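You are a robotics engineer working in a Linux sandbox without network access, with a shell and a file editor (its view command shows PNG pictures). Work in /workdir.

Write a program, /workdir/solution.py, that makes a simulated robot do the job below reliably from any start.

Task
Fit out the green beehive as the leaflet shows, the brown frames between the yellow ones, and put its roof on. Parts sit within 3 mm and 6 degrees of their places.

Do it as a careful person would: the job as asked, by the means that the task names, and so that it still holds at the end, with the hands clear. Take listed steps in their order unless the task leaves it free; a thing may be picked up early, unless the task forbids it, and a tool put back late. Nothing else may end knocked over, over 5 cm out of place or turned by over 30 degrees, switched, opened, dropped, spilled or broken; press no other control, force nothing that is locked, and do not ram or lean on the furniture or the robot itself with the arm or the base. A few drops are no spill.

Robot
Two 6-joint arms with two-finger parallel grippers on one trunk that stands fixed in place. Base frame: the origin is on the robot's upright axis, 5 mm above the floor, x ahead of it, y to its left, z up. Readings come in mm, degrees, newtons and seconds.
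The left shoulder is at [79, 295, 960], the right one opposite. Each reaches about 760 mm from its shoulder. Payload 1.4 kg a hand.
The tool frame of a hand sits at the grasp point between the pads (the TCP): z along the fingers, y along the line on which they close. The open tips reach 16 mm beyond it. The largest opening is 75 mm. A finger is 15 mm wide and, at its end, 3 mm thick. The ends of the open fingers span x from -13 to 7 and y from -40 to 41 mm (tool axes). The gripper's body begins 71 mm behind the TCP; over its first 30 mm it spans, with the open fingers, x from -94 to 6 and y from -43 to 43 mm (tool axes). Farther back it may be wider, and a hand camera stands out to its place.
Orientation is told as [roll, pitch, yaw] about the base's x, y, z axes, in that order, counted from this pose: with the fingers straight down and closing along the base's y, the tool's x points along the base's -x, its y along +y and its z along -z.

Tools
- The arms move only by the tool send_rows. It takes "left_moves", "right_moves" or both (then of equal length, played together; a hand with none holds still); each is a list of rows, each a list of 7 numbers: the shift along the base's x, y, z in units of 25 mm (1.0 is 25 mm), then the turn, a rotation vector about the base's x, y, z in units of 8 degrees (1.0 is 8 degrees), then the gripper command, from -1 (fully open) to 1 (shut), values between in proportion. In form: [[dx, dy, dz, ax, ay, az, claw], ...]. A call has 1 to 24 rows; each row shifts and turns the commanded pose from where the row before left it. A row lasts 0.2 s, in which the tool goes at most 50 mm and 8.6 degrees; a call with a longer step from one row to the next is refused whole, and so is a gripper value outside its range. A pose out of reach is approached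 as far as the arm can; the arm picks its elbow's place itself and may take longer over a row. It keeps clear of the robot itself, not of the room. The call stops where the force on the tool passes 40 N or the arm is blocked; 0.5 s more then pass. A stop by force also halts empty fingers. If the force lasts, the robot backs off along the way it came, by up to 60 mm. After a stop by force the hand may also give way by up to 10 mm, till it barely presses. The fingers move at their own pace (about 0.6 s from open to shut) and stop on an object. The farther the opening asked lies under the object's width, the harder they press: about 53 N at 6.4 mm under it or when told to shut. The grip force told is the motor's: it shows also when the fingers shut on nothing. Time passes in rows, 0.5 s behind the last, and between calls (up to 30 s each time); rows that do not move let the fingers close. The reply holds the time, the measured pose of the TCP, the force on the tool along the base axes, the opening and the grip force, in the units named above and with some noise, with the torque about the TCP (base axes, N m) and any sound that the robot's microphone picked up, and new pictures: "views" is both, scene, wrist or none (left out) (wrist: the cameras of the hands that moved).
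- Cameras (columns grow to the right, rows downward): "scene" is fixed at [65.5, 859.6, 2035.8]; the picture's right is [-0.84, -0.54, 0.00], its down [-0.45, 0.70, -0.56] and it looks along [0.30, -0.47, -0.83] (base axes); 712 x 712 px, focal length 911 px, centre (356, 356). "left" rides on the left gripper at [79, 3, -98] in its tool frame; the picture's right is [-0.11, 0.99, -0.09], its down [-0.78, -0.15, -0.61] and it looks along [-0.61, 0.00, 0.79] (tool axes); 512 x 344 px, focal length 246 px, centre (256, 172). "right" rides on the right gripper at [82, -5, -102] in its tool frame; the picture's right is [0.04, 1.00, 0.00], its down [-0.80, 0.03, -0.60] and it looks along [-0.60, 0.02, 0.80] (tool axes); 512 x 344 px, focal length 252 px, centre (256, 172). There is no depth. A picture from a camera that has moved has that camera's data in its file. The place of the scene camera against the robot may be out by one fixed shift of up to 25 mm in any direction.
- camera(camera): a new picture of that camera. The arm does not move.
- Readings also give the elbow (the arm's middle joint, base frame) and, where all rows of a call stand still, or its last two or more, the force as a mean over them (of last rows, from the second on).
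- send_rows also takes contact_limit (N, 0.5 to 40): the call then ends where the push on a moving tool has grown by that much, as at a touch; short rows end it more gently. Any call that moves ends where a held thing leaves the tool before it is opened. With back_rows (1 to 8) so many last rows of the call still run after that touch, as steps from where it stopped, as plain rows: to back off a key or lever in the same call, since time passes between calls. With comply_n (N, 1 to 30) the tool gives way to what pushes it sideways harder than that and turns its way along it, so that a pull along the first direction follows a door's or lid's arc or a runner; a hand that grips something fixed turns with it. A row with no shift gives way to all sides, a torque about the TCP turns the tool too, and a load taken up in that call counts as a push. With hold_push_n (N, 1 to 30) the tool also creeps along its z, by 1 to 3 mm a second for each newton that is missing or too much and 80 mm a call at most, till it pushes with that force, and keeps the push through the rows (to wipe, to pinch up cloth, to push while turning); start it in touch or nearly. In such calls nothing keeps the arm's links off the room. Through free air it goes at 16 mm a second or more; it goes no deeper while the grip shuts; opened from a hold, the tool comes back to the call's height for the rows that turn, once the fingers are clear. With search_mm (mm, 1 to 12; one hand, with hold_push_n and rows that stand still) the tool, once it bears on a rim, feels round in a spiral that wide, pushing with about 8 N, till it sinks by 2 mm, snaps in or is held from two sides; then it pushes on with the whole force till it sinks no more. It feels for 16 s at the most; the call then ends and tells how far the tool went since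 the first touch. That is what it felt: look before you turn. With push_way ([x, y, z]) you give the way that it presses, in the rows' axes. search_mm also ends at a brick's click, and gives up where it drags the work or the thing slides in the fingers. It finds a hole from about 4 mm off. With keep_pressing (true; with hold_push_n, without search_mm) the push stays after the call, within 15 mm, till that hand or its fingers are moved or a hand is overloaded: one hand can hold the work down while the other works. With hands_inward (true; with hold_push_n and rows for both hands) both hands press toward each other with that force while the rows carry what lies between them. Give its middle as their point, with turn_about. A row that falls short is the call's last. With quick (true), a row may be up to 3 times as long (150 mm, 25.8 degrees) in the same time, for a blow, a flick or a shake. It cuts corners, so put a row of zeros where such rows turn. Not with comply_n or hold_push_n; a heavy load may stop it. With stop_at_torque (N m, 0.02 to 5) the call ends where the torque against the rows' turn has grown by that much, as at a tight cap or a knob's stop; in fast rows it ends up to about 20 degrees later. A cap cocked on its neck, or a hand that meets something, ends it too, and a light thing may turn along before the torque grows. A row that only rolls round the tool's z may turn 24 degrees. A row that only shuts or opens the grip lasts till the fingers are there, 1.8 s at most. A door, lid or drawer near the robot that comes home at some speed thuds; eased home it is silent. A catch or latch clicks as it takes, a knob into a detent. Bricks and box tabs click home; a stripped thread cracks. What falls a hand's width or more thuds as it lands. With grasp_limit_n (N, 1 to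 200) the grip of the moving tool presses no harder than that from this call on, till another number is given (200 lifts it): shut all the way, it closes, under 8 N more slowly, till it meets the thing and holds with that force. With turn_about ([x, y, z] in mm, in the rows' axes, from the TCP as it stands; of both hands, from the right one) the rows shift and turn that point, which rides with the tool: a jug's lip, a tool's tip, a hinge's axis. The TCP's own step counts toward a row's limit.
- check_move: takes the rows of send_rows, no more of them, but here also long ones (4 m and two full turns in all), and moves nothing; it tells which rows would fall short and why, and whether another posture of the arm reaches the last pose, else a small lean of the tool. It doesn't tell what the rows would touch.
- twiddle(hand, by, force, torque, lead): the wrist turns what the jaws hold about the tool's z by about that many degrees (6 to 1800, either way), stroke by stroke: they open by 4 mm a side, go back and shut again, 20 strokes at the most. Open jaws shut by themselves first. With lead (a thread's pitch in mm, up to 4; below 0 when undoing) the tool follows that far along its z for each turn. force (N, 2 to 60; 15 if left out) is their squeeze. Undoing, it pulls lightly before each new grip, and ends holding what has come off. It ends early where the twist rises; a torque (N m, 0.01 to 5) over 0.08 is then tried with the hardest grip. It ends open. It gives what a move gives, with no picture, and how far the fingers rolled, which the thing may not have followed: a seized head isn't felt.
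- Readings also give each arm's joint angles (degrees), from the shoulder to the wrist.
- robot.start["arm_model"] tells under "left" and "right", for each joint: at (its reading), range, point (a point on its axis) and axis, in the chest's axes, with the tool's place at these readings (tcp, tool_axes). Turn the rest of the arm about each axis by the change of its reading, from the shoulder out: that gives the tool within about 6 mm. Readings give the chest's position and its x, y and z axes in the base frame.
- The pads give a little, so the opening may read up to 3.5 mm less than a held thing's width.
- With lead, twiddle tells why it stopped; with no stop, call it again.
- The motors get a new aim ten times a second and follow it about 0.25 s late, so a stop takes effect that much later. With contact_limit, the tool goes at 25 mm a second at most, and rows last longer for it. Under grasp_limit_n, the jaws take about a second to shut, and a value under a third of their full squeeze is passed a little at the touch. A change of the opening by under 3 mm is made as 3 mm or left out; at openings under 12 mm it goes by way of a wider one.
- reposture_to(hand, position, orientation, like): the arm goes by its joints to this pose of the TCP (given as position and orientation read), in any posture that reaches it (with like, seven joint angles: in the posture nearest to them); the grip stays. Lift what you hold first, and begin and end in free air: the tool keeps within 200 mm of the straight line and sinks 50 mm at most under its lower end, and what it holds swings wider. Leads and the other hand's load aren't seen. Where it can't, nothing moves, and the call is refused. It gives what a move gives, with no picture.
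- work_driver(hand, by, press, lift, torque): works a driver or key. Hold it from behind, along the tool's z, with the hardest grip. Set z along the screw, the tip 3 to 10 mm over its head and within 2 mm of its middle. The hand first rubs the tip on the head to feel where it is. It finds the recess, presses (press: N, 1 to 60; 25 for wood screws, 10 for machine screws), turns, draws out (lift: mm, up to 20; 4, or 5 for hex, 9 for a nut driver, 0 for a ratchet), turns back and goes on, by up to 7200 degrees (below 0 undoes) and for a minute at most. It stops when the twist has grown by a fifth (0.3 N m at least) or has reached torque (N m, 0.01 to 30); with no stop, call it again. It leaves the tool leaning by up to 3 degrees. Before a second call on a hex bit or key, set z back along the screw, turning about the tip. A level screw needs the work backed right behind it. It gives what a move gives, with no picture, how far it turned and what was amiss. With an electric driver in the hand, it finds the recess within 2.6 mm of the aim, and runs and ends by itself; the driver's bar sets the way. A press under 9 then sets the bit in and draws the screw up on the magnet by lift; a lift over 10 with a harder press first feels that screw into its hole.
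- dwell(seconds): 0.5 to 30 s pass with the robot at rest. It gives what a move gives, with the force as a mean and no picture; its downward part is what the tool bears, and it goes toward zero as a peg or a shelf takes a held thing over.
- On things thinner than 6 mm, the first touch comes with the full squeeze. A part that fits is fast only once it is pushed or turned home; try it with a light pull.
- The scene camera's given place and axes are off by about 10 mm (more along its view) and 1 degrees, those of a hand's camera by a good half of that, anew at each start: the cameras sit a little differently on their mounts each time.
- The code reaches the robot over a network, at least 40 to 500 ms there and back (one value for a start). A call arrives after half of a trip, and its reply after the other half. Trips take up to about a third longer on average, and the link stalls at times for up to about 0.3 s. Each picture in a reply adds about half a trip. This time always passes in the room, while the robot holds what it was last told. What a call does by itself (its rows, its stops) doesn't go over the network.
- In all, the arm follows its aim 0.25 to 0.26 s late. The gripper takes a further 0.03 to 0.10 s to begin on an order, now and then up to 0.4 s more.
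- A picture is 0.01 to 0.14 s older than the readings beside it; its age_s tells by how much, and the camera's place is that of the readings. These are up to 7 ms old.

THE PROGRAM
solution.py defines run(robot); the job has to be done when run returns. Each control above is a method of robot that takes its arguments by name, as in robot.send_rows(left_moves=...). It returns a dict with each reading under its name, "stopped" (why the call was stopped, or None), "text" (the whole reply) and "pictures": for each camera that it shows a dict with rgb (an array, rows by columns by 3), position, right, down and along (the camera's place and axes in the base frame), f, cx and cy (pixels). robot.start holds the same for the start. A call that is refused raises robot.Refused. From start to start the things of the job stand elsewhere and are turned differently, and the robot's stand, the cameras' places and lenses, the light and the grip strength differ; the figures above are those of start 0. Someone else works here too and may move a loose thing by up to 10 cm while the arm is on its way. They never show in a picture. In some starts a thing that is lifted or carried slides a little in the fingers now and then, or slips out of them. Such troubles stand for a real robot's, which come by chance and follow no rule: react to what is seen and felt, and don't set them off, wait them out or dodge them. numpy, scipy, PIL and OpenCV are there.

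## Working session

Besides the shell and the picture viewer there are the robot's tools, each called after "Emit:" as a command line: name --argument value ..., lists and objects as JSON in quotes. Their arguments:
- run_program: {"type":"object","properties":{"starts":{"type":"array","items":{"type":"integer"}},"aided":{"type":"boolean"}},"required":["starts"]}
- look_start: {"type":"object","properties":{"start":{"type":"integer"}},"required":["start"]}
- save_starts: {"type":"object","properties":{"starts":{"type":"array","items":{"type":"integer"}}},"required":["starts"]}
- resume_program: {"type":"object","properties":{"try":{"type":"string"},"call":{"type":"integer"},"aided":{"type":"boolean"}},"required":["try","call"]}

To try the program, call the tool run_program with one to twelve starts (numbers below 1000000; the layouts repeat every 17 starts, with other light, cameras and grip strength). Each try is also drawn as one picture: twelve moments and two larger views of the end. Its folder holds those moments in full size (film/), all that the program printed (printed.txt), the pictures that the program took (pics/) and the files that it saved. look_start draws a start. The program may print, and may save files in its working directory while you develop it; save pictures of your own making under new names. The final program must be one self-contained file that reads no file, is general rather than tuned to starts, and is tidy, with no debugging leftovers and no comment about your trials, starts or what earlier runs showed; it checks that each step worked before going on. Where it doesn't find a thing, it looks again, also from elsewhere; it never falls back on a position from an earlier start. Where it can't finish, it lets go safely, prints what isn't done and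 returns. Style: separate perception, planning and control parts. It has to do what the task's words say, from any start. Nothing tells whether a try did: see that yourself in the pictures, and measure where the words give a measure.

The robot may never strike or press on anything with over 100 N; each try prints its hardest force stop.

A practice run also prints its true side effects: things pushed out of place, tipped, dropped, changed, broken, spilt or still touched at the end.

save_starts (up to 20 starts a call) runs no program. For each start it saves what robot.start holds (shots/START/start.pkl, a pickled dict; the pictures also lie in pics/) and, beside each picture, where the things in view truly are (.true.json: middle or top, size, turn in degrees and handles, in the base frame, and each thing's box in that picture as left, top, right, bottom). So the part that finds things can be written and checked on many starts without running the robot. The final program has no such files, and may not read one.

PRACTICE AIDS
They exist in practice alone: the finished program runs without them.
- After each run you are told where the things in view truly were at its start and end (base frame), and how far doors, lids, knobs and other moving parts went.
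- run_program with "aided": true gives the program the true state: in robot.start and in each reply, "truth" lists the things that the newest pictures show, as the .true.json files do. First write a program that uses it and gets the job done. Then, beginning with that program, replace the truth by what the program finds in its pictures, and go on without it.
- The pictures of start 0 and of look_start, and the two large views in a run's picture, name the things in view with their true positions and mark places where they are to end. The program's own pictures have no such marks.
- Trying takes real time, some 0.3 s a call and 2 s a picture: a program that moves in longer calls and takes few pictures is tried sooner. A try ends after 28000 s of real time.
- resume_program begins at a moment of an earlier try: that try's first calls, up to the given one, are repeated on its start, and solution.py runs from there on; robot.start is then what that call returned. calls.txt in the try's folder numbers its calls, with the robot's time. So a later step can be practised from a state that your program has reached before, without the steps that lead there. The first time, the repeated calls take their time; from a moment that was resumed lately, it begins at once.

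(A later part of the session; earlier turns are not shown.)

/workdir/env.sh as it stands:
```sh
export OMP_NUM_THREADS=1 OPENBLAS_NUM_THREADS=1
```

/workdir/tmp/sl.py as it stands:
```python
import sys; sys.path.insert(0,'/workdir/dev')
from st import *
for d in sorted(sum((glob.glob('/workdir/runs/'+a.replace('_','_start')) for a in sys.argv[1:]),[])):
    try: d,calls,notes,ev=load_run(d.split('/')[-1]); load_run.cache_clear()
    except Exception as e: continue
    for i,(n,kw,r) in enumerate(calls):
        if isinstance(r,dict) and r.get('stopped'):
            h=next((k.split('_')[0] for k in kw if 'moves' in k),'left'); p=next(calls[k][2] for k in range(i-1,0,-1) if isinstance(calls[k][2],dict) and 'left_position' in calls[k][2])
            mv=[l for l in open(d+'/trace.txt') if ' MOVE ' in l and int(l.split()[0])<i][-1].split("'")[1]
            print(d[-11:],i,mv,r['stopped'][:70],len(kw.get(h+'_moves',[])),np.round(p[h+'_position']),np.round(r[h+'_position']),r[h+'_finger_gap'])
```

Emit:
run_program --starts '[117,113,129,130,131,132,133,134,135,136,137,138]' --aided true

```text
start 117: the program ran to its end; ended at 2345 s after 1220 calls; force stops 0; side effects: none; picture: runs/026_start117/film.png
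truly, at the start (base frame, mm): hive box middle [521.0, -52.0, 797.0], turned -143.0 degrees; honey frame middle [472.0, -329.0, 798.0], turned 80.0 degrees; brood frame middle [454.0, -434.0, 798.0], turned 80.0 degrees; brood frame middle [478.0, -294.0, 798.0], turned 80.0 degrees; honey frame middle [460.0, -399.0, 798.0], turned 80.0 degrees; queen excluder middle [466.0, -364.0, 793.0], turned 80.0 degrees; syrup feeder middle [694.0, 21.0, 769.0], turned -141.0 degrees; cork float middle [593.0, 129.0, 766.0], turned -105.0 degrees; crown board middle [269.0, -345.0, 742.0], turned -152.0 degrees; cell plug middle [304.0, -177.0, 742.0], turned -106.0 degrees; feed bung middle [335.0, -70.0, 742.0], turned -133.0 degrees; hive roof middle [719.0, 221.0, 759.0], turned -34.0 degrees; entrance slide middle [477.0, 186.0, 764.0], turned -125.0 degrees; vent slide middle [442.0, 135.0, 764.0], turned -125.0 degrees; landing board middle [378.0, 20.0, 741.0], turned -124.0 degrees; slide holder middle [464.0, 158.0, 745.0], turned -125.0 degrees
truly, at the end (base frame, mm): hive box middle [522.0, -51.0, 797.0], turned -143.0 degrees; hive roof middle [530.0, -63.0, 881.0], turned -143.0 degrees; entrance slide middle [522.0, 26.0, 778.0], turned -143.0 degrees; vent slide middle [443.0, -32.0, 778.0], turned -143.0 degrees; landing board middle [515.0, 36.0, 748.0], turned -143.0 degrees; frame rest middle [466.0, -364.0, 785.0], turned -100.0 degrees
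Setback: the feed bung is not where it was.
calls 1221 cpu 462 rss 247

start 113: the program ran to its end; ended at 1969 s after 1144 calls; force stops 0; side effects: none; picture: runs/026_start113/film.png
truly, at the start (base frame, mm): hive box middle [570.0, -90.0, 816.0], turned -94.0 degrees; honey frame middle [530.0, -384.0, 818.0], turned -123.0 degrees; brood frame middle [552.0, -350.0, 818.0], turned 57.0 degrees; brood frame middle [486.0, -451.0, 818.0], turned 57.0 degrees; honey frame middle [464.0, -485.0, 818.0], turned 57.0 degrees; queen excluder middle [508.0, -418.0, 812.0], turned 57.0 degrees; syrup feeder middle [689.0, 107.0, 785.0], turned -111.0 degrees; cork float middle [367.0, 93.0, 781.0], turned -21.0 degrees; crown board middle [305.0, -343.0, 755.0], turned -106.0 degrees; cell plug middle [356.0, -154.0, 754.0], turned -99.0 degrees; feed bung middle [336.0, -74.0, 754.0], turned -97.0 degrees; hive roof middle [623.0, 298.0, 774.0], turned -27.0 degrees; entrance slide middle [452.0, 174.0, 778.0], turned 146.0 degrees; vent slide middle [500.0, 142.0, 778.0], turned 146.0 degrees; landing board middle [415.0, -5.0, 752.0], turned -98.0 degrees; frame rest middle [508.0, -418.0, 803.0], turned -123.0 degrees
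truly, at the end (base frame, mm): hive box middle [539.0, -103.0, 816.0], turned -95.0 degrees; hive roof middle [556.0, -105.0, 912.0], turned -95.0 degrees; entrance slide middle [473.0, -44.0, 796.0], turned -95.0 degrees; vent slide middle [464.0, -155.0, 796.0], turned -95.0 degrees; landing board middle [458.0, -43.0, 761.0], turned -95.0 degrees; frame rest middle [508.0, -418.0, 803.0], turned -123.0 degrees
Setback: the feed bung is not where it was.
calls 1145 cpu 352 rss 306

start 129: the program ran to its end; ended at 1561 s after 961 calls; force stops 0; side effects: none; picture: runs/026_start129/film.png
truly, at the start (base frame, mm): hive box middle [526.0, -90.0, 810.0], turned -105.0 degrees; honey frame middle [502.0, -384.0, 811.0], turned 109.0 degrees; brood frame middle [541.0, -493.0, 811.0], turned 109.0 degrees; brood frame middle [528.0, -457.0, 811.0], turned 109.0 degrees; honey frame middle [489.0, -348.0, 811.0], turned 109.0 degrees; queen excluder middle [515.0, -420.0, 806.0], turned 109.0 degrees; syrup feeder middle [605.0, 106.0, 780.0], turned -98.0 degrees; cork float middle [451.0, 123.0, 776.0], turned -97.0 degrees; crown board middle [315.0, -383.0, 750.0], turned -91.0 degrees; cell plug middle [370.0, -234.0, 750.0], turned -63.0 degrees; feed bung middle [309.0, -139.0, 750.0], turned -92.0 degrees; hive roof middle [521.0, 297.0, 769.0], turned -30.0 degrees; entrance slide middle [348.0, 94.0, 773.0], turned -102.0 degrees; vent slide middle [360.0, 150.0, 773.0], turned -102.0 degrees; landing board middle [317.0, -2.0, 748.0], turned -106.0 degrees; slide holder middle [360.0, 120.0, 751.0], turned -102.0 degrees
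truly, at the end (base frame, mm): hive box middle [526.0, -90.0, 810.0], turned -105.0 degrees; hive roof middle [541.0, -94.0, 902.0], turned 75.0 degrees; entrance slide middle [474.0, -23.0, 790.0], turned -105.0 degrees; vent slide middle [445.0, -126.0, 790.0], turned -105.0 degrees; landing board middle [461.0, -19.0, 756.0], turned -105.0 degrees; frame rest middle [514.0, -420.0, 796.0], turned -71.0 degrees; slide holder middle [359.0, 122.0, 751.0], turned -99.0 degrees
calls 962 cpu 245 rss 242

start 130: the program ran to its end; ended at 1885 s after 997 calls; force stops 0; side effects: none; picture: runs/026_start130/film.png
truly, at the start (base frame, mm): hive box middle [570.0, -90.0, 816.0], turned -94.0 degrees; honey frame middle [530.0, -384.0, 818.0], turned -123.0 degrees; brood frame middle [552.0, -350.0, 818.0], turned 57.0 degrees; brood frame middle [486.0, -451.0, 818.0], turned 57.0 degrees; honey frame middle [464.0, -485.0, 818.0], turned 57.0 degrees; queen excluder middle [508.0, -418.0, 812.0], turned 57.0 degrees; syrup feeder middle [689.0, 107.0, 785.0], turned -111.0 degrees; cork float middle [367.0, 93.0, 781.0], turned -21.0 degrees; crown board middle [305.0, -343.0, 755.0], turned -106.0 degrees; cell plug middle [356.0, -154.0, 754.0], turned -99.0 degrees; feed bung middle [336.0, -74.0, 754.0], turned -97.0 degrees; hive roof middle [623.0, 298.0, 774.0], turned -27.0 degrees; entrance slide middle [452.0, 174.0, 778.0], turned 146.0 degrees; vent slide middle [500.0, 142.0, 778.0], turned 146.0 degrees; landing board middle [415.0, -5.0, 752.0], turned -98.0 degrees; frame rest middle [508.0, -418.0, 803.0], turned -123.0 degrees
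truly, at the end (base frame, mm): hive box middle [542.0, -103.0, 816.0], turned -94.0 degrees; hive roof middle [559.0, -105.0, 912.0], turned 86.0 degrees; entrance slide middle [475.0, -45.0, 796.0], turned -94.0 degrees; vent slide middle [467.0, -157.0, 796.0], turned -94.0 degrees; landing board middle [461.0, -44.0, 761.0], turned -94.0 degrees; frame rest middle [508.0, -418.0, 803.0], turned -123.0 degrees
calls 998 cpu 285 rss 241

start 131: the program ran to its end; ended at 1798 s after 1026 calls; force stops 0; side effects: none; picture: runs/026_start131/film.png
truly, at the start (base frame, mm): hive box middle [522.0, 79.0, 816.0], turned -73.0 degrees; honey frame middle [593.0, -148.0, 817.0], turned 111.0 degrees; brood frame middle [607.0, -185.0, 817.0], turned 111.0 degrees; brood frame middle [650.0, -296.0, 817.0], turned -69.0 degrees; honey frame middle [635.0, -259.0, 817.0], turned -69.0 degrees; queen excluder middle [621.0, -222.0, 811.0], turned 111.0 degrees; syrup feeder middle [384.0, 273.0, 785.0], turned 72.0 degrees; cork float middle [535.0, 312.0, 781.0], turned 81.0 degrees; crown board middle [412.0, -230.0, 754.0], turned -77.0 degrees; cell plug middle [306.0, 15.0, 754.0], turned -87.0 degrees; feed bung middle [312.0, -90.0, 754.0], turned -116.0 degrees; hive roof middle [432.0, 514.0, 773.0], turned 17.0 degrees; entrance slide middle [284.0, 216.0, 778.0], turned -79.0 degrees; vent slide middle [273.0, 278.0, 778.0], turned -79.0 degrees; landing board middle [329.0, 104.0, 752.0], turned -85.0 degrees; slide holder middle [284.0, 248.0, 755.0], turned -79.0 degrees
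truly, at the end (base frame, mm): hive box middle [522.0, 79.0, 816.0], turned -73.0 degrees; hive roof middle [538.0, 85.0, 910.0], turned -73.0 degrees; entrance slide middle [440.0, 110.0, 795.0], turned -73.0 degrees; vent slide middle [472.0, 4.0, 795.0], turned -73.0 degrees; landing board middle [427.0, 106.0, 761.0], turned -74.0 degrees; slide holder middle [283.0, 248.0, 755.0], turned -77.0 degrees
Setback: the honey frame is not where it was.
Setback: the roof is not where it was.
calls 1027 cpu 254 rss 236

start 132: the program ran to its end; ended at 1609 s after 943 calls; force stops 0; side effects: none; picture: runs/026_start132/film.png
truly, at the start (base frame, mm): hive box middle [470.0, 195.0, 805.0], turned -70.0 degrees; honey frame middle [601.0, -32.0, 807.0], turned 134.0 degrees; brood frame middle [575.0, -6.0, 807.0], turned 134.0 degrees; brood frame middle [652.0, -86.0, 807.0], turned 134.0 degrees; honey frame middle [677.0, -113.0, 807.0], turned 134.0 degrees; queen excluder middle [626.0, -59.0, 801.0], turned 134.0 degrees; syrup feeder middle [247.0, 282.0, 776.0], turned 15.0 degrees; cork float middle [350.0, 340.0, 773.0], turned -80.0 degrees; crown board middle [436.0, -172.0, 748.0], turned -65.0 degrees; cell plug middle [294.0, 18.0, 748.0], turned -68.0 degrees; feed bung middle [407.0, -17.0, 748.0], turned -95.0 degrees; hive roof middle [318.0, 467.0, 766.0], turned 15.0 degrees; entrance slide middle [448.0, 374.0, 771.0], turned -166.0 degrees; vent slide middle [506.0, 388.0, 771.0], turned -166.0 degrees; landing board middle [324.0, 97.0, 746.0], turned -91.0 degrees; slide holder middle [478.0, 376.0, 750.0], turned -166.0 degrees
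truly, at the end (base frame, mm): hive box middle [470.0, 194.0, 805.0], turned -69.0 degrees; hive roof middle [485.0, 199.0, 893.0], turned -69.0 degrees; entrance slide middle [392.0, 216.0, 786.0], turned -69.0 degrees; vent slide middle [428.0, 121.0, 786.0], turned -69.0 degrees; landing board middle [380.0, 212.0, 754.0], turned -69.0 degrees; slide holder middle [479.0, 374.0, 750.0], turned -164.0 degrees
Setback: the excluder is not where it was.
Setback: the excluder catches on something.
calls 944 cpu 255 rss 236

start 133: the program ran to its end; ended at 1925 s after 1019 calls; force stops 0; side effects: none; picture: runs/026_start133/film.png
truly, at the start (base frame, mm): hive box middle [539.0, -72.0, 812.0], turned -85.0 degrees; honey frame middle [499.0, -342.0, 814.0], turned 79.0 degrees; brood frame middle [492.0, -379.0, 814.0], turned 79.0 degrees; brood frame middle [471.0, -489.0, 814.0], turned -101.0 degrees; honey frame middle [478.0, -452.0, 814.0], turned -101.0 degrees; queen excluder middle [485.0, -415.0, 808.0], turned 79.0 degrees; syrup feeder middle [617.0, 106.0, 783.0], turned -87.0 degrees; cork float middle [501.0, 201.0, 779.0], turned -122.0 degrees; crown board middle [294.0, -402.0, 755.0], turned -100.0 degrees; cell plug middle [280.0, -176.0, 754.0], turned -85.0 degrees; feed bung middle [327.0, -124.0, 754.0], turned -118.0 degrees; hive roof middle [634.0, 286.0, 772.0], turned -28.0 degrees; entrance slide middle [368.0, 93.0, 777.0], turned -102.0 degrees; vent slide middle [381.0, 154.0, 777.0], turned -102.0 degrees; landing board middle [337.0, -37.0, 753.0], turned -100.0 degrees; frame rest middle [485.0, -415.0, 799.0], turned -101.0 degrees
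truly, at the end (base frame, mm): hive box middle [540.0, -71.0, 812.0], turned -85.0 degrees; hive roof middle [556.0, -69.0, 901.0], turned -85.0 degrees; entrance slide middle [470.0, -27.0, 793.0], turned -85.0 degrees; vent slide middle [479.0, -129.0, 793.0], turned -85.0 degrees; landing board middle [457.0, -28.0, 761.0], turned -86.0 degrees; frame rest middle [485.0, -415.0, 799.0], turned -101.0 degrees
Setback: the float does not sit right.
Setback: the right arm was stopped: stopped in row 8 (right hand): the held thing left the tool; the commanded pose is now the measured one.
calls 1020 cpu 308 rss 242

start 134: the program ran to its end; ended at 1678 s after 1022 calls; force stops 0; side effects: none; picture: runs/026_start134/film.png
truly, at the start (base frame, mm): hive box middle [521.0, -52.0, 797.0], turned -143.0 degrees; honey frame middle [472.0, -329.0, 798.0], turned 80.0 degrees; brood frame middle [454.0, -434.0, 798.0], turned 80.0 degrees; brood frame middle [478.0, -294.0, 798.0], turned 80.0 degrees; honey frame middle [460.0, -399.0, 798.0], turned 80.0 degrees; queen excluder middle [466.0, -364.0, 793.0], turned 80.0 degrees; syrup feeder middle [694.0, 21.0, 769.0], turned -141.0 degrees; cork float middle [593.0, 129.0, 766.0], turned -105.0 degrees; crown board middle [269.0, -345.0, 742.0], turned -152.0 degrees; cell plug middle [304.0, -177.0, 742.0], turned -106.0 degrees; feed bung middle [335.0, -70.0, 742.0], turned -133.0 degrees; hive roof middle [719.0, 221.0, 759.0], turned -34.0 degrees; entrance slide middle [477.0, 186.0, 764.0], turned -125.0 degrees; vent slide middle [442.0, 135.0, 764.0], turned -125.0 degrees; landing board middle [378.0, 20.0, 741.0], turned -124.0 degrees; slide holder middle [464.0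, 158.0, 745.0], turned -125.0 degrees
truly, at the end (base frame, mm): hive box middle [522.0, -52.0, 797.0], turned -143.0 degrees; hive roof middle [530.0, -65.0, 881.0], turned -143.0 degrees; entrance slide middle [521.0, 26.0, 778.0], turned -143.0 degrees; vent slide middle [443.0, -34.0, 778.0], turned -143.0 degrees; landing board middle [514.0, 36.0, 748.0], turned -143.0 degrees; frame rest middle [466.0, -364.0, 785.0], turned -100.0 degrees
calls 1023 cpu 287 rss 236

start 135: the program ran to its end; ended at 1570 s after 965 calls; force stops 0; side effects: none; picture: runs/026_start135/film.png
truly, at the start (base frame, mm): hive box middle [523.0, 147.0, 817.0], turned -63.0 degrees; honey frame middle [696.0, -106.0, 818.0], turned 83.0 degrees; brood frame middle [708.0, 0.0, 818.0], turned 83.0 degrees; brood frame middle [704.0, -35.0, 818.0], turned 83.0 degrees; honey frame middle [692.0, -141.0, 818.0], turned 83.0 degrees; queen excluder middle [700.0, -70.0, 813.0], turned 83.0 degrees; syrup feeder middle [529.0, 362.0, 789.0], turned -87.0 degrees; cork float middle [370.0, 393.0, 785.0], turned -89.0 degrees; crown board middle [488.0, -131.0, 762.0], turned -65.0 degrees; cell plug middle [369.0, 50.0, 762.0], turned -85.0 degrees; feed bung middle [389.0, -2.0, 762.0], turned -32.0 degrees; hive roof middle [413.0, 567.0, 779.0], turned 18.0 degrees; entrance slide middle [318.0, 237.0, 784.0], turned -84.0 degrees; vent slide middle [312.0, 295.0, 784.0], turned -84.0 degrees; landing board middle [365.0, 127.0, 760.0], turned -64.0 degrees; slide holder middle [320.0, 267.0, 763.0], turned -84.0 degrees
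truly, at the end (base frame, mm): hive box middle [523.0, 147.0, 817.0], turned -63.0 degrees; hive roof middle [534.0, 155.0, 902.0], turned -63.0 degrees; entrance slide middle [446.0, 161.0, 798.0], turned -63.0 degrees; vent slide middle [490.0, 73.0, 798.0], turned -63.0 degrees; landing board middle [434.0, 155.0, 768.0], turned -63.0 degrees; slide holder middle [318.0, 266.0, 763.0], turned -82.0 degrees
calls 966 cpu 242 rss 236

start 136: the program ran to its end; ended at 1737 s after 1017 calls; force stops 0; side effects: none; picture: runs/026_start136/film.png
truly, at the start (base frame, mm): hive box middle [517.0, 132.0, 809.0], turned -81.0 degrees; honey frame middle [744.0, -174.0, 810.0], turned -49.0 degrees; brood frame middle [667.0, -84.0, 810.0], turned 131.0 degrees; brood frame middle [693.0, -114.0, 810.0], turned -49.0 degrees; honey frame middle [770.0, -203.0, 810.0], turned -49.0 degrees; queen excluder middle [719.0, -144.0, 805.0], turned 131.0 degrees; syrup feeder middle [315.0, 261.0, 778.0], turned -166.0 degrees; cork float middle [387.0, 362.0, 774.0], turned -70.0 degrees; crown board middle [502.0, -210.0, 748.0], turned -85.0 degrees; cell plug middle [358.0, 66.0, 748.0], turned -65.0 degrees; feed bung middle [371.0, 12.0, 748.0], turned -106.0 degrees; hive roof middle [384.0, 508.0, 767.0], turned 0.0 degrees; entrance slide middle [567.0, 350.0, 772.0], turned -8.0 degrees; vent slide middle [511.0, 360.0, 772.0], turned 152.0 degrees; landing board middle [340.0, 141.0, 746.0], turned -91.0 degrees; slide holder middle [538.0, 360.0, 750.0], turned -8.0 degrees
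truly, at the end (base frame, mm): hive box middle [517.0, 131.0, 809.0], turned -81.0 degrees; hive roof middle [532.0, 133.0, 903.0], turned -81.0 degrees; entrance slide middle [440.0, 172.0, 788.0], turned -81.0 degrees; vent slide middle [457.0, 64.0, 788.0], turned -81.0 degrees; landing board middle [427.0, 170.0, 755.0], turned -81.0 degrees; slide holder middle [538.0, 360.0, 750.0], turned -9.0 degrees
calls 1018 cpu 283 rss 236

start 137: the program ran to its end; ended at 2315 s after 1118 calls; force stops 0; side effects: none; picture: runs/026_start137/film.png
truly, at the start (base frame, mm): hive box middle [589.0, -38.0, 813.0], turned -102.0 degrees; honey frame middle [535.0, -336.0, 814.0], turned 108.0 degrees; brood frame middle [499.0, -223.0, 814.0], turned -73.0 degrees; brood frame middle [511.0, -261.0, 814.0], turned 108.0 degrees; honey frame middle [547.0, -373.0, 814.0], turned 108.0 degrees; queen excluder middle [523.0, -298.0, 808.0], turned 108.0 degrees; syrup feeder middle [612.0, 168.0, 782.0], turned -88.0 degrees; cork float middle [459.0, 168.0, 778.0], turned -104.0 degrees; crown board middle [325.0, -347.0, 752.0], turned -107.0 degrees; cell plug middle [418.0, -129.0, 752.0], turned -93.0 degrees; feed bung middle [351.0, -11.0, 752.0], turned -99.0 degrees; hive roof middle [575.0, 321.0, 771.0], turned -5.0 degrees; entrance slide middle [344.0, 95.0, 775.0], turned -99.0 degrees; vent slide middle [353.0, 157.0, 775.0], turned -99.0 degrees; landing board middle [419.0, 33.0, 750.0], turned -128.0 degrees; slide holder middle [354.0, 125.0, 752.0], turned -99.0 degrees
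truly, at the end (base frame, mm): hive box middle [560.0, -27.0, 813.0], turned -117.0 degrees; hive roof middle [575.0, -36.0, 906.0], turned -117.0 degrees; entrance slide middle [521.0, 50.0, 792.0], turned -117.0 degrees; vent slide middle [473.0, -47.0, 792.0], turned -117.0 degrees; landing board middle [509.0, 56.0, 758.0], turned -116.0 degrees; frame rest middle [523.0, -298.0, 799.0], turned -72.0 degrees; slide holder middle [353.0, 126.0, 752.0], turned -97.0 degrees
Setback: the left arm was stopped: stopped in row 7 (left hand): the held thing left the tool; the commanded pose is now the measured one.
calls 1119 cpu 320 rss 242

start 138: the program ran to its end; ended at 1724 s after 943 calls; force stops 0; side effects: none; picture: runs/026_start138/film.png
truly, at the start (base frame, mm): hive box middle [528.0, -132.0, 810.0], turned -101.0 degrees; honey frame middle [476.0, -373.0, 812.0], turned 80.0 degrees; brood frame middle [483.0, -332.0, 812.0], turned 80.0 degrees; brood frame middle [454.0, -494.0, 812.0], turned 80.0 degrees; honey frame middle [461.0, -453.0, 812.0], turned 80.0 degrees; queen excluder middle [468.0, -413.0, 806.0], turned 80.0 degrees; syrup feeder middle [384.0, 155.0, 779.0], turned 156.0 degrees; cork float middle [473.0, 120.0, 774.0], turned -98.0 degrees; crown board middle [291.0, -411.0, 747.0], turned -95.0 degrees; cell plug middle [326.0, -230.0, 747.0], turned -131.0 degrees; feed bung middle [366.0, -142.0, 747.0], turned -109.0 degrees; hive roof middle [627.0, 247.0, 767.0], turned -14.0 degrees; entrance slide middle [659.0, 52.0, 771.0], turned -36.0 degrees; vent slide middle [606.0, 90.0, 771.0], turned -36.0 degrees; landing board middle [331.0, -25.0, 745.0], turned -101.0 degrees; frame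 rest middle [468.0, -413.0, 796.0], turned -100.0 degrees
truly, at the end (base frame, mm): hive box middle [528.0, -132.0, 810.0], turned -101.0 degrees; hive roof middle [546.0, -136.0, 908.0], turned 79.0 degrees; entrance slide middle [467.0, -65.0, 789.0], turned -101.0 degrees; vent slide middle [446.0, -177.0, 789.0], turned -101.0 degrees; landing board middle [454.0, -62.0, 754.0], turned -101.0 degrees; frame rest middle [468.0, -413.0, 796.0], turned -100.0 degrees
calls 944 cpu 241 rss 239
```

```bash
cd /workdir; . ./env.sh; python tmp/fin.py '026_*'; python tmp/sl.py '026_*'; ls runs | tail -30
```

```text
026_start113 1144:{} worst (np.float64(2.4), 'cell plug')
026_start117 1220:{} worst (np.float64(2.1), 'cell plug')
026_start129 961:{} worst (np.float64(2.2), 'feeder')
026_start130 997:{} worst (np.float64(1.7), 'vent slide')
026_start131 1026:{} worst (np.float64(2.3), 'feed bung')
026_start132 943:{} worst (np.float64(1.7), 'feed bung')
026_start133 1019:{} worst (np.float64(2.7), 'feed bung')
026_start134 1022:{} worst (np.float64(2.1), 'feed bung')
026_start135 965:{} worst (np.float64(2.7), 'roof')
026_start136 1017:{} worst (np.float64(2.6), 'feed bung')
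026_start137 1118:{} worst (np.float64(2.2), 'feed bung')
026_start138 943:{} worst (np.float64(2.5), 'feed bung')
26_start133 824 feed bung stopped in row 8 (right hand): the held thing left the tool; the comma 17 [ 321. -115.  807.] [ 332. -111.  864.] 0.0
26_start137 982 roof stopped in row 7 (left hand): the held thing left the tool; the comman 8 [571. 322. 802.] [589. 323. 870.] 0.0
024_start114
024_start115
024_start116
024_start117
024_start118
024_start119
025_start105
025_start113
025_start117
025_start120
025_start121
025_start122
025_start123
025_start124
025_start125
025_start126
025_start127
025_start128
026_start113
026_start117
026_start129
026_start130
026_start131
026_start132
026_start133
026_start134
026_start135
026_start136
026_start137
026_start138
```

```bash
cd /workdir; cat build.py; cat env.sh; cat tmp/fin.py; wc src/*.py
```

```text
import sys,glob
s=''.join(open(f).read() for f in sorted(glob.glob('/workdir/src/*.py')))
open('/workdir/dev/sol.py','w').write(s)
if len(sys.argv)>1:
    for f in sys.argv[1:]:
        if f!='final': s+='\n\n'+open('/workdir/dev/'+f+'.py').read()
    open('/workdir/solution.py','w').write(s)
export OMP_NUM_THREADS=1 OPENBLAS_NUM_THREADS=1
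# true seat errors of parts over time (aided runs): prints when the set of badly seated parts changes at MOVE marks
import sys; sys.path.insert(0,'/workdir/dev')
from st import *
NAMES={'hive box':'hive','queen excluder':'excluder','syrup feeder':'feeder','cork float':'float','hive roof':'roof'}
def errors(truth):
    h=next(t for t in truth if t['name']=='hive box'); s=h['size'][0]/245.8; out={}
    H=placed(np.array(h['centre'],float))@turned(2,h['yaw']*DEG)@placed(-SHAPES['hive'].middle*s)
    for k,seat in enumerate(SEATS):
        p=np.array(seat.place,float)
        if seat.host!='hive': p=p+next(x for x in SEATS if x.part==seat.host).place
        goal=(p+SHAPES[seat.part].middle)*s
        c=[t for t in truth if NAMES.get(t['name'],t['name'])==seat.part]
        if c:
            e=[np.r_[carry(inverse(H),np.array([t['centre']],float))[0]-goal,((t['yaw']-h['yaw']+90)%180-90)*(HANDLING[seat.part].headings<3),t.get('tilt',0)] for t in c]
            out[k]=min(e,key=lambda e:length(e[:3]))
    return out
if __name__=='__main__':
  for d in sorted(glob.glob('/workdir/runs/'+sys.argv[1].replace('_','_start'))):
    run=d.split('/')[-1]; d,calls,notes,ev=load_run(run); known={}; last={}; line=[]
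    marks=[int(l.split()[0]) for l in open(d+'/trace.txt') if ' MOVE ' in l]+[len(calls)-1]
    for i,c in enumerate(calls):
        tr=c[2].get('truth') if isinstance(c[2],dict) else None
        if tr and any(t['name']=='hive box' for t in tr): known.update({k:e for k,e in errors(tr).items() if length(e[:3])<20 or 'frame' not in SEATS[k].part})
        if i in marks:
            bad={k:e.round().astype(int).tolist() for k,e in known.items() if (length(e[:3])<20 or i==len(calls)-1) and (length(e[:3])>2.9 or abs(e[3])>4 or e[4]>4)}
            if set(bad)!=set(last) or i==len(calls)-1: line.append(f"{i}:{ {SEATS[k].part[:5]+str(k):e for k,e in bad.items()} }")
            last=bad
    print(run,*line,'worst',max((round(length(e[:3]),1),SEATS[k].part) for k,e in known.items())); load_run.cache_clear()
   206   1261   8853 src/a_geometry.py
   222   1519  12208 src/b_shapes.py
   347   1690  14979 src/c_belief.py
   817   4944  45337 src/d_vision.py
   705   4578  38561 src/e_planning.py
   427   2395  21763 src/g_control.py
   428   1924  19785 src/h_job.py
  3152  18311 161486 total
```

```bash
cd /workdir; cat src/h_job.py
```

```text
# ======================================================================================================
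# The job
# ======================================================================================================

# Postures of the left arm; those of the right arm are their mirror images.
REST = np.array([45, 0, 100, 78, 0, 0]) * DEG
SURVEY = np.array([(38, 10, 90, 78, 0, 10), (8, 10, 90, 78, 0, -6), (-24, 10, 90, 84, 0, 0), (-42, 26, 66, 80, 6, 0),
                   (-14, 38, 52, 70, -8, -8), (-12, 38, 50, 80, -10, 70), (14, 38, 52, 70, 8, 8),
                   (24, 38, 50, 80, 12, -70), (-14, 38, 50, 80, 12, -60)]) * DEG


def mirrored(joints, arm):
    side = SIDES[arm.hand]
    return joints * (side, 1, 1, 1, side, side)


def trace(*args):
    pass


class Job:
    """Goes through the leaflet's steps."""

    ATTEMPTS = 8

    def __init__(self, robot):
        self.world = world = World()
        self.hands = {arm: Hand(robot, world, arm) for arm in world.arms.values()}
        self.eyes, self.planner = Eyes(robot, world), Planner(world)
        self.seated, self.attempts = {}, dict.fromkeys(SEATS, 0)
        self.obscure = set()  # things that the cameras make out neither well where they should be, nor elsewhere
        self.false_alarms = Counter()  # how often in this step a thing was missed, and then found where it had been

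    def run(self):
        self.survey()
        self.planner.first_poses = {thing: thing.pose for thing in self.world.known() if thing.parent is None}
        order = self.planner.order()
        while seats := [seat for seat in order if seat not in self.seated]:
            if self.attempts[seats[0]] == self.ATTEMPTS:
                print('Not done:', ', '.join(seat.part for seat in seats))
                break
            self.attempt(seats[0])
        self.clear_hands()

    def attempt(self, seat):
        self.attempts[seat] += 1
        try:
            self.take_stock(seat)
            self.fit(seat)
            self.false_alarms.clear()
        except Setback as setback:
            print(f'Setback: {setback}.')
            trace('SETBACK', setback)
        for arm, hand in self.hands.items():
            part = self.world.held_by(arm)
            if part and hand.gap < 1.2:
                hand.servo.bear(0)
                self.world.let_fall(part)
                part.misses += 1
        with suppress(Setback):
            if next((each.covers for each in SEATS if each not in self.seated), True):
                self.inspect()
            self.review()

    def clear_hands(self):
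        for arm in sorted(self.hands, key=lambda arm: not self.world.held_by(arm)) * 3:
            with suppress(Setback):
                self.free_hand(arm)
        for arm in list(self.hands) * 2:
            with suppress(Setback):
                self.park(arm)

    # ---- looking

    def survey(self):
        inventory, pictures = Inventory(self.eyes), []
        for arm, hand in self.hands.items():
            with suppress(Setback):
                hand.swing([mirrored(REST, arm)])
        for round_number, least_share in enumerate((FAIR, 0.58, 0.53)):
            shots = [shot for hand in self.hands.values() for shot in self.tour(hand, again=round_number > 0)]
            pictures += [self.eyes.develop(shot) for shot in shots + [self.eyes.shoot('scene')]]
            inventory.complete(pictures, least_share)
            trace('survey', list(inventory.missing()))
            if not any(inventory.missing()):
                return

    def tour(self, hand, again):
        """Pictures from high above the table. The first ones, with open fingers, tell how the camera sits."""
        arm, shots = hand.arm, []
        changes = again * self.planner.random.uniform(-1, 1, SURVEY.shape) * (12, 0, 0, 6, 8, 35) * DEG
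        for joints in mirrored(SURVEY + changes, arm):
            with suppress(Setback):
                hand.swing([joints])
                shots.append(self.eyes.shoot(arm.hand))
                if len(shots) == 4 and not again:
                    arm.camera_mount = find_camera_mount(shots, arm.camera_mount)
                    hand.set_gap(4)
        with suppress(Setback):
            hand.swing([mirrored(REST, arm)])
        return shots

    def candidates(self, seat):
        parts = [part for part in self.world.named(seat.part) if part not in self.seated.values()]
        return [part for part in parts if part.parent in self.hands] or parts

    def is_amiss(self, thing, times=1):
        return thing.misses >= times and thing not in self.obscure and self.false_alarms[thing] < 3

    def take_stock(self, seat):
        """Finds out what has become of the things that a step needs."""
        for arm in self.hands:
            if self.world.held_by(arm) not in self.candidates(seat):
                self.free_hand(arm)
        for part in [self.world[seat.host]] + self.candidates(seat):
            if not part.known:
                raise Setback(f'the {part.name} was not found')
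            for thing in reversed(part.stack):
                if self.is_amiss(thing) and not self.seek(thing):
                    if thing is part and thing.parent not in self.hands and thing not in self.seated.values():
                        raise Setback(f'the {thing.name} is lost')
                    self.obscure.add(thing)

    def inspect(self):
        """Looks the hive over from several sides, before a part covers those in it and at the end."""
        spot = carry(self.world['hive'].pose, np.array([[0, FRONT / 2, RIM]]))[0]
        for part in self.eyes.doubtful(self.seated.values(), self.views(self.arms_for(spot)[0], spot)):
            part.misses = 2

    def review(self):
        """Looks closely at the fitted parts that seem out of place. Those that are have to be fitted again."""
        if any(part and not HANDLING[part.name].stands for part in map(self.world.held_by, self.hands)):
            return
        for seat, part in list(self.seated.items()):
            if self.is_amiss(part, 2) or not seat.holds(part, self.world):
                if not self.seek(part):
                    print(f'The {part.name} cannot be made out in its place, nor elsewhere.')
                    self.obscure.add(part)
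                trace('seated', part, seat, self.world)
                if not seat.holds(part, self.world):
                    print(f'Setback: the {part.name} does not sit right.')
                    trace('SETBACK', f'the {part.name} does not sit right')
                    del self.seated[seat]

    def arms_for(self, spot):
        return sorted(self.hands, key=lambda arm: (bool(self.world.held_by(arm)), length(spot - arm.foot.pose[:3, 3])))

    def views(self, arm, spot, alone=True, height=370):
        pictures = []
        if alone:
            self.park(self.world.other(arm))
        for joints in self.planner.viewpoints(arm, spot, height):
            with suppress(Setback):
                self.travel(arm, joints)
                pictures.append(self.eyes.picture(arm.hand))
        return pictures

    def seek(self, thing):
        """Looks from several sides for a thing that may not be where it was. Returns whether it was found."""
        seat = next((seat for seat, part in self.seated.items() if part is thing), None)
        held, pictures, place = thing.parent in self.hands, [], thing.middle
        for arm in [arm for arm in self.arms_for(place) if arm is not thing.parent]:
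            pictures += self.views(arm, place, alone=not held)
            support = self.eyes.examine(thing, pictures, seat)
            found = not support.under(FAIR) if seat else \
                support.share > FAIR and (held or self.world.could_rest(thing, thing.pose))
            reach = 60 * len(pictures) + 20 if support.share < POOR + 0.05 else 40
            if not found and held:
                found = self.eyes.search_hand(thing, pictures)
            elif not found and (found := self.eyes.search(thing, pictures, reach)):
                self.peer_at(thing, pictures)
            trace('sought', thing.name, f'{support.share:.2f}/{support.expected:.0f}', found, thing.middle.round())
            if found:
                thing.misses = 0
                self.false_alarms[thing] += length(thing.middle - place) < 10
                return True
        if seat and support.share > POOR:
            self.obscure.add(thing)
            return True
        return not held and support.share < POOR and self.scour(thing, place, pictures)

    def scour(self, thing, place, pictures):
        """Looks all round a place for a thing that may have rolled behind something."""
        for spot in place + 170 * turned(2, np.arange(0, 360, 60) * DEG)[:, :3, 0]:
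            pictures = pictures + self.views(self.arms_for(spot)[0], spot)
            if self.eyes.search_round(thing, pictures, spot, 150):
                trace('sought', thing.name, 'scoured', True, thing.middle.round())
                self.peer_at(thing, pictures)
                return True
        return False

    def peer_at(self, thing, pictures):
        """From afar it is hard to tell on which side a small thing lies."""
        spot = thing.middle
        if thing.shape.radius < 70:
            nearer = self.views(self.arms_for(spot)[0], spot, height=spot[2] + 170)
            self.eyes.search_round(thing, nearer + pictures, spot, 30)
            trace('sought', thing.name, 'peered', len(nearer), thing.middle.round(), thing.pose[2, :3].round(1))

    def confirm(self, arms, *things):
        """Looks with the arms' cameras and makes sure that the things are about where they were."""
        places = {each: each.middle for thing in things for each in thing.stack}
        self.eyes.look(arms, list(places))
        for thing in things:
            if self.is_amiss(thing) or length(thing.middle - places[thing]) > 20:
                raise Setback(f'the {thing.name} is not where it was')

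    # ---- moving

    def way(self, arm, joints):
        load = self.world.held_by(arm)
        room = Room(self.world, arm, arm.posture.gap, load and (load, load.local_pose), in_transit=True)
        for margin in (24, 15, 8) * bool(np.isfinite(joints).all()):
            corners = PathFinder(room, arm.posture.joints, joints, self.planner.random, margin).find()
            if corners:
                return corners
        raise Setback(f'no free way for the {arm.hand} arm')

    def travel(self, arm, joints):
        self.hands[arm].swing(self.way(arm, joints)[1:])

    def approach(self, arm, tool):
        """Travels to a tool pose, with a stop short of it to see whether the table is still as it was."""
        goal = arm.joints_for(tool)
        self.eyes.check_table()
        corners = short_of_end(self.way(arm, goal), 110)
        if len(corners) > 1:
            places = {thing: thing.middle for thing in self.world.known() if thing.parent is None}
            self.hands[arm].swing(corners[1:])
            self.eyes.look([arm])
            self.eyes.check_table()
            for thing, place in places.items():
                if length(thing.middle - place) > 20:
                    raise Setback(f'the {thing.name} has been moved')
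        self.travel(arm, goal)

    def park(self, arm):
        if length(arm.posture.joints - mirrored(REST, arm)) > 5 * DEG:
            self.travel(arm, mirrored(REST, arm))

    def set_fingers(self, arm, gap):
        """Empty fingers first leave whatever they might catch on their way to the gap."""
        hand = self.hands[arm]
        if any(Room(self.world, arm, each).clearance(hand.joints[None]) < 6 for each in np.linspace(hand.gap, gap, 9)):
            self.park(arm)
        hand.set_gap(gap)

    # ---- handling

    def fit(self, seat):
        parts = self.candidates(seat)
        self.keep_hive_in_reach()
        for _ in range(5):
            move = self.planner.next_move(parts, seat) or self.making_room(parts[0], seat)
            if move is None:
                break
            self.carry_out(move)
            if move.seat:
                return
            parts = [move.part] if move.part in parts else parts
        raise Setback(f'no way to bring the {seat.part} to its place')

    def keep_hive_in_reach(self):
        """Of all parts the roof needs the most reach, and the hive can be hauled only while it is open."""
        world = self.world
        rating = partial(self.planner.placing_cost, world['roof'], SEATS[-1])
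        if world['roof'].known and not any(map(world.held_by, self.hands)) and rating() > 4:
            move = self.planner.haul([world['hive']],
                                     lambda: rating() + 1.5 * SEATS[0].is_barred(world[SEATS[0].part], world))
            if move:
                self.carry_out(move)

    def making_room(self, part, seat):
        """A Move that gets something nearer or out of the way, or None."""
        if part.parent in self.hands:
            return self.planner.put_away(part) if HANDLING[part.name].stands else None
        rating, spot = max((partial(self.planner.picking_cost, part), part.middle),
                           (partial(self.planner.placing_cost, part, seat), seat.pose(self.world)[:3, 3]),
                           key=lambda pair: pair[0]())
        things = sorted((thing for thing in self.world.known() if thing.parent is None),
                        key=lambda thing: length(thing.middle - spot) - thing.shape.radius)
        return self.planner.haul(things[:3], rating) or self.planner.clear_away(set(things[:4]) - {part}, rating)

    def carry_out(self, move):
        part, arm = move.part, move.grip.arm
        trace('move', move)
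        try:
            self.park(self.world.other(arm))
            if move.hauled:
                return self.haul(part, move)
            if part.parent is not arm:
                self.pick(part, move)
            deliver = self.insert if move.seat else self.hand_over if move.taker else self.set_down
            return deliver(part, move)
        except Setback:
            self.planner.failures.append(move)
            raise

    def free_hand(self, arm):
        part = self.world.held_by(arm)
        if part:
            self.carry_out(self.planner.put_away(part))

    def take_hold(self, part, grip, rising):
        arm, hand = grip.arm, self.hands[grip.arm]
        gap = self.planner.opening(grip, part)
        pads = PAD_MIDDLE + grid((-8, 8), (-grip.width / 2, grip.width / 2), [0])
        self.set_fingers(arm, gap)
        self.approach(arm, backed_off(part.pose @ grip.tool, 45 if rising else 70, rising))
        self.confirm([arm], part)
        for distance, slack in ((22, (3, 0.2 * (gap - grip.width), 5)), (0, (1.3, 0.8, 1.5))):
            hand.glide(backed_off(part.pose @ grip.tool, distance, rising))
            self.confirm([arm], part)
            tool = backed_off(part.pose @ grip.tool, distance, rising)
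            hand.settle(tool, pads, tool[:3, :3].T / np.c_[slack].T)
            if length((arm.pose - tool)[:3, 3]) > 9:
                break
        else:
            trace('before grasp', part, grip)
            hand.set_gap(0)
        if abs(hand.gap - grip.width + 1) > 4 or hand.gap < 1.2:
            hand.set_gap(gap)
            hand.glide(backed_off(arm.pose, 45, rising))
            raise Setback(f'the {part.name} is not between the fingers')
        # The pads bring the part to their middle and turn it parallel to themselves.
        slid = twist_of(inverse(arm.pose) @ part.pose @ grip.tool) * (1, 0, 1, 0, 1, 0)
        part.put(arm.pose @ moved(slid) @ inverse(grip.tool), (1, 0.5, 1, 1, 1.5, 1), arm, arm.pose)
        hand.servo.bear(HANDLING[part.name].weight, carry(part.local_pose, part.shape.core[None])[0])

    def let_go(self, arm, part, host, rising=1, push=0.0):
        hand = self.hands[arm]
        gap = self.planner.opening(Grip(arm, inverse(part.pose) @ arm.pose, hand.gap), part)
        hand.release(gap, push)
        if part.parent is arm:
            part.put(part.pose, (1, 1, 1.5, 1, 1, 1), host, placed(part.middle))
        hand.glide(backed_off(arm.pose, 45 if rising else 70, rising))

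    def pick(self, part, move):
        """Takes hold of a part and lifts it, unless it only needs pushing home."""
        arm, lift, hosts = move.grip.arm, self.planner.lift(part), part.stack[1:]
        self.take_hold(part, move.grip, 1)
        if not (move.seat and move.seat.has_taken(part, self.world)):
            pull_out(self.hands[arm], part, lift, Z if 'slide' in part.name else None)
        for thing in hosts + [part]:
            thing.stir(1.5)
        self.confirm([arm], part)
        trace('lifted', part, move.grip)

    def haul(self, thing, move):
        arm = move.grip.arm
        self.take_hold(thing, move.grip, 1)
        self.planner.hauls[thing] += 1
        try:
            self.hands[arm].tug(move.pose @ inverse(thing.local_pose))
        finally:
            self.let_go(arm, thing, None)
            thing.level(3.5)
        self.confirm([arm], thing)
        trace('hauled', (twist_of(inverse(move.pose) @ thing.pose) / np.repeat((1, DEG), 3)).round(1))

    def bring(self, part, pose):
        self.approach(part.parent, pose @ inverse(part.local_pose))
        part.stir(1)

    def post_lookout(self, move):
        """Brings the idle arm's camera to where it can watch. Returns that arm in a list, or an empty list."""
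        idle, joints = self.world.other(move.grip.arm), self.planner.lookout(move)
        trace('lookout', joints is not None and (joints / DEG).round())
        if joints is not None:
            with suppress(Setback):
                self.set_fingers(idle, 4)
                self.travel(idle, joints)
                return [idle]
        return []

    def insert(self, part, move):
        world, arm, seat, host = self.world, part.parent, move.seat, self.world[move.seat.host]
        if not seat.has_taken(part, world):
            self.bring(part, placed(seat.exit(world)) @ move.pose)
            self.eyes.look([arm], [part] + host.stack)
        watchers = [arm] + self.post_lookout(move)

        def watch():
            part.stir(0.3)
            for thing in host.stack:
                thing.stir(0.2 if thing.parent else 0.6)
            self.confirm(watchers, part, host.stack[-1])

        insertion = Insertion(self.hands[arm], part, seat, watch)
        try:
            watch()
            insertion.run()
        except Setback:
            # Pulling a tight part out again would lift its host.
            if not (seat.tight and seat.has_taken(part, world)):
                insertion.withdraw()
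                raise
        self.let_go(arm, part, host, push=2.5 if seat.tight else 1.2 * seat.way_out[2])
        host.stack[-1].stir(0.6)
        part.misses = 2 * self.eyes.examine(part, [self.eyes.picture(each.hand) for each in watchers], seat).under(FAIR)
        trace('seated', part, seat, world)
        self.seated[seat] = part
        self.obscure.discard(part)

    def set_down(self, part, move):
        arm = part.parent
        self.bring(part, placed(Planner.SET_DOWN) @ move.pose)
        self.eyes.look([arm], [part])
        self.hands[arm].glide(placed(-2.5 * Z) @ move.pose @ inverse(part.local_pose), free=False)
        self.let_go(arm, part, None)
        if np.allclose(move.pose[2], UPRIGHT[0, 2]):
            part.level(1.5)
        self.confirm([arm], part)

    def hand_over(self, part, move):
        giver = part.parent
        self.bring(part, move.pose)
        self.confirm([giver], part)
        self.take_hold(part, move.taker, 0)
        self.let_go(giver, part, None, 0)
        part.stir(1.5)
        self.confirm([move.taker.arm], part)


def run(robot):
    Job(robot).run()
```

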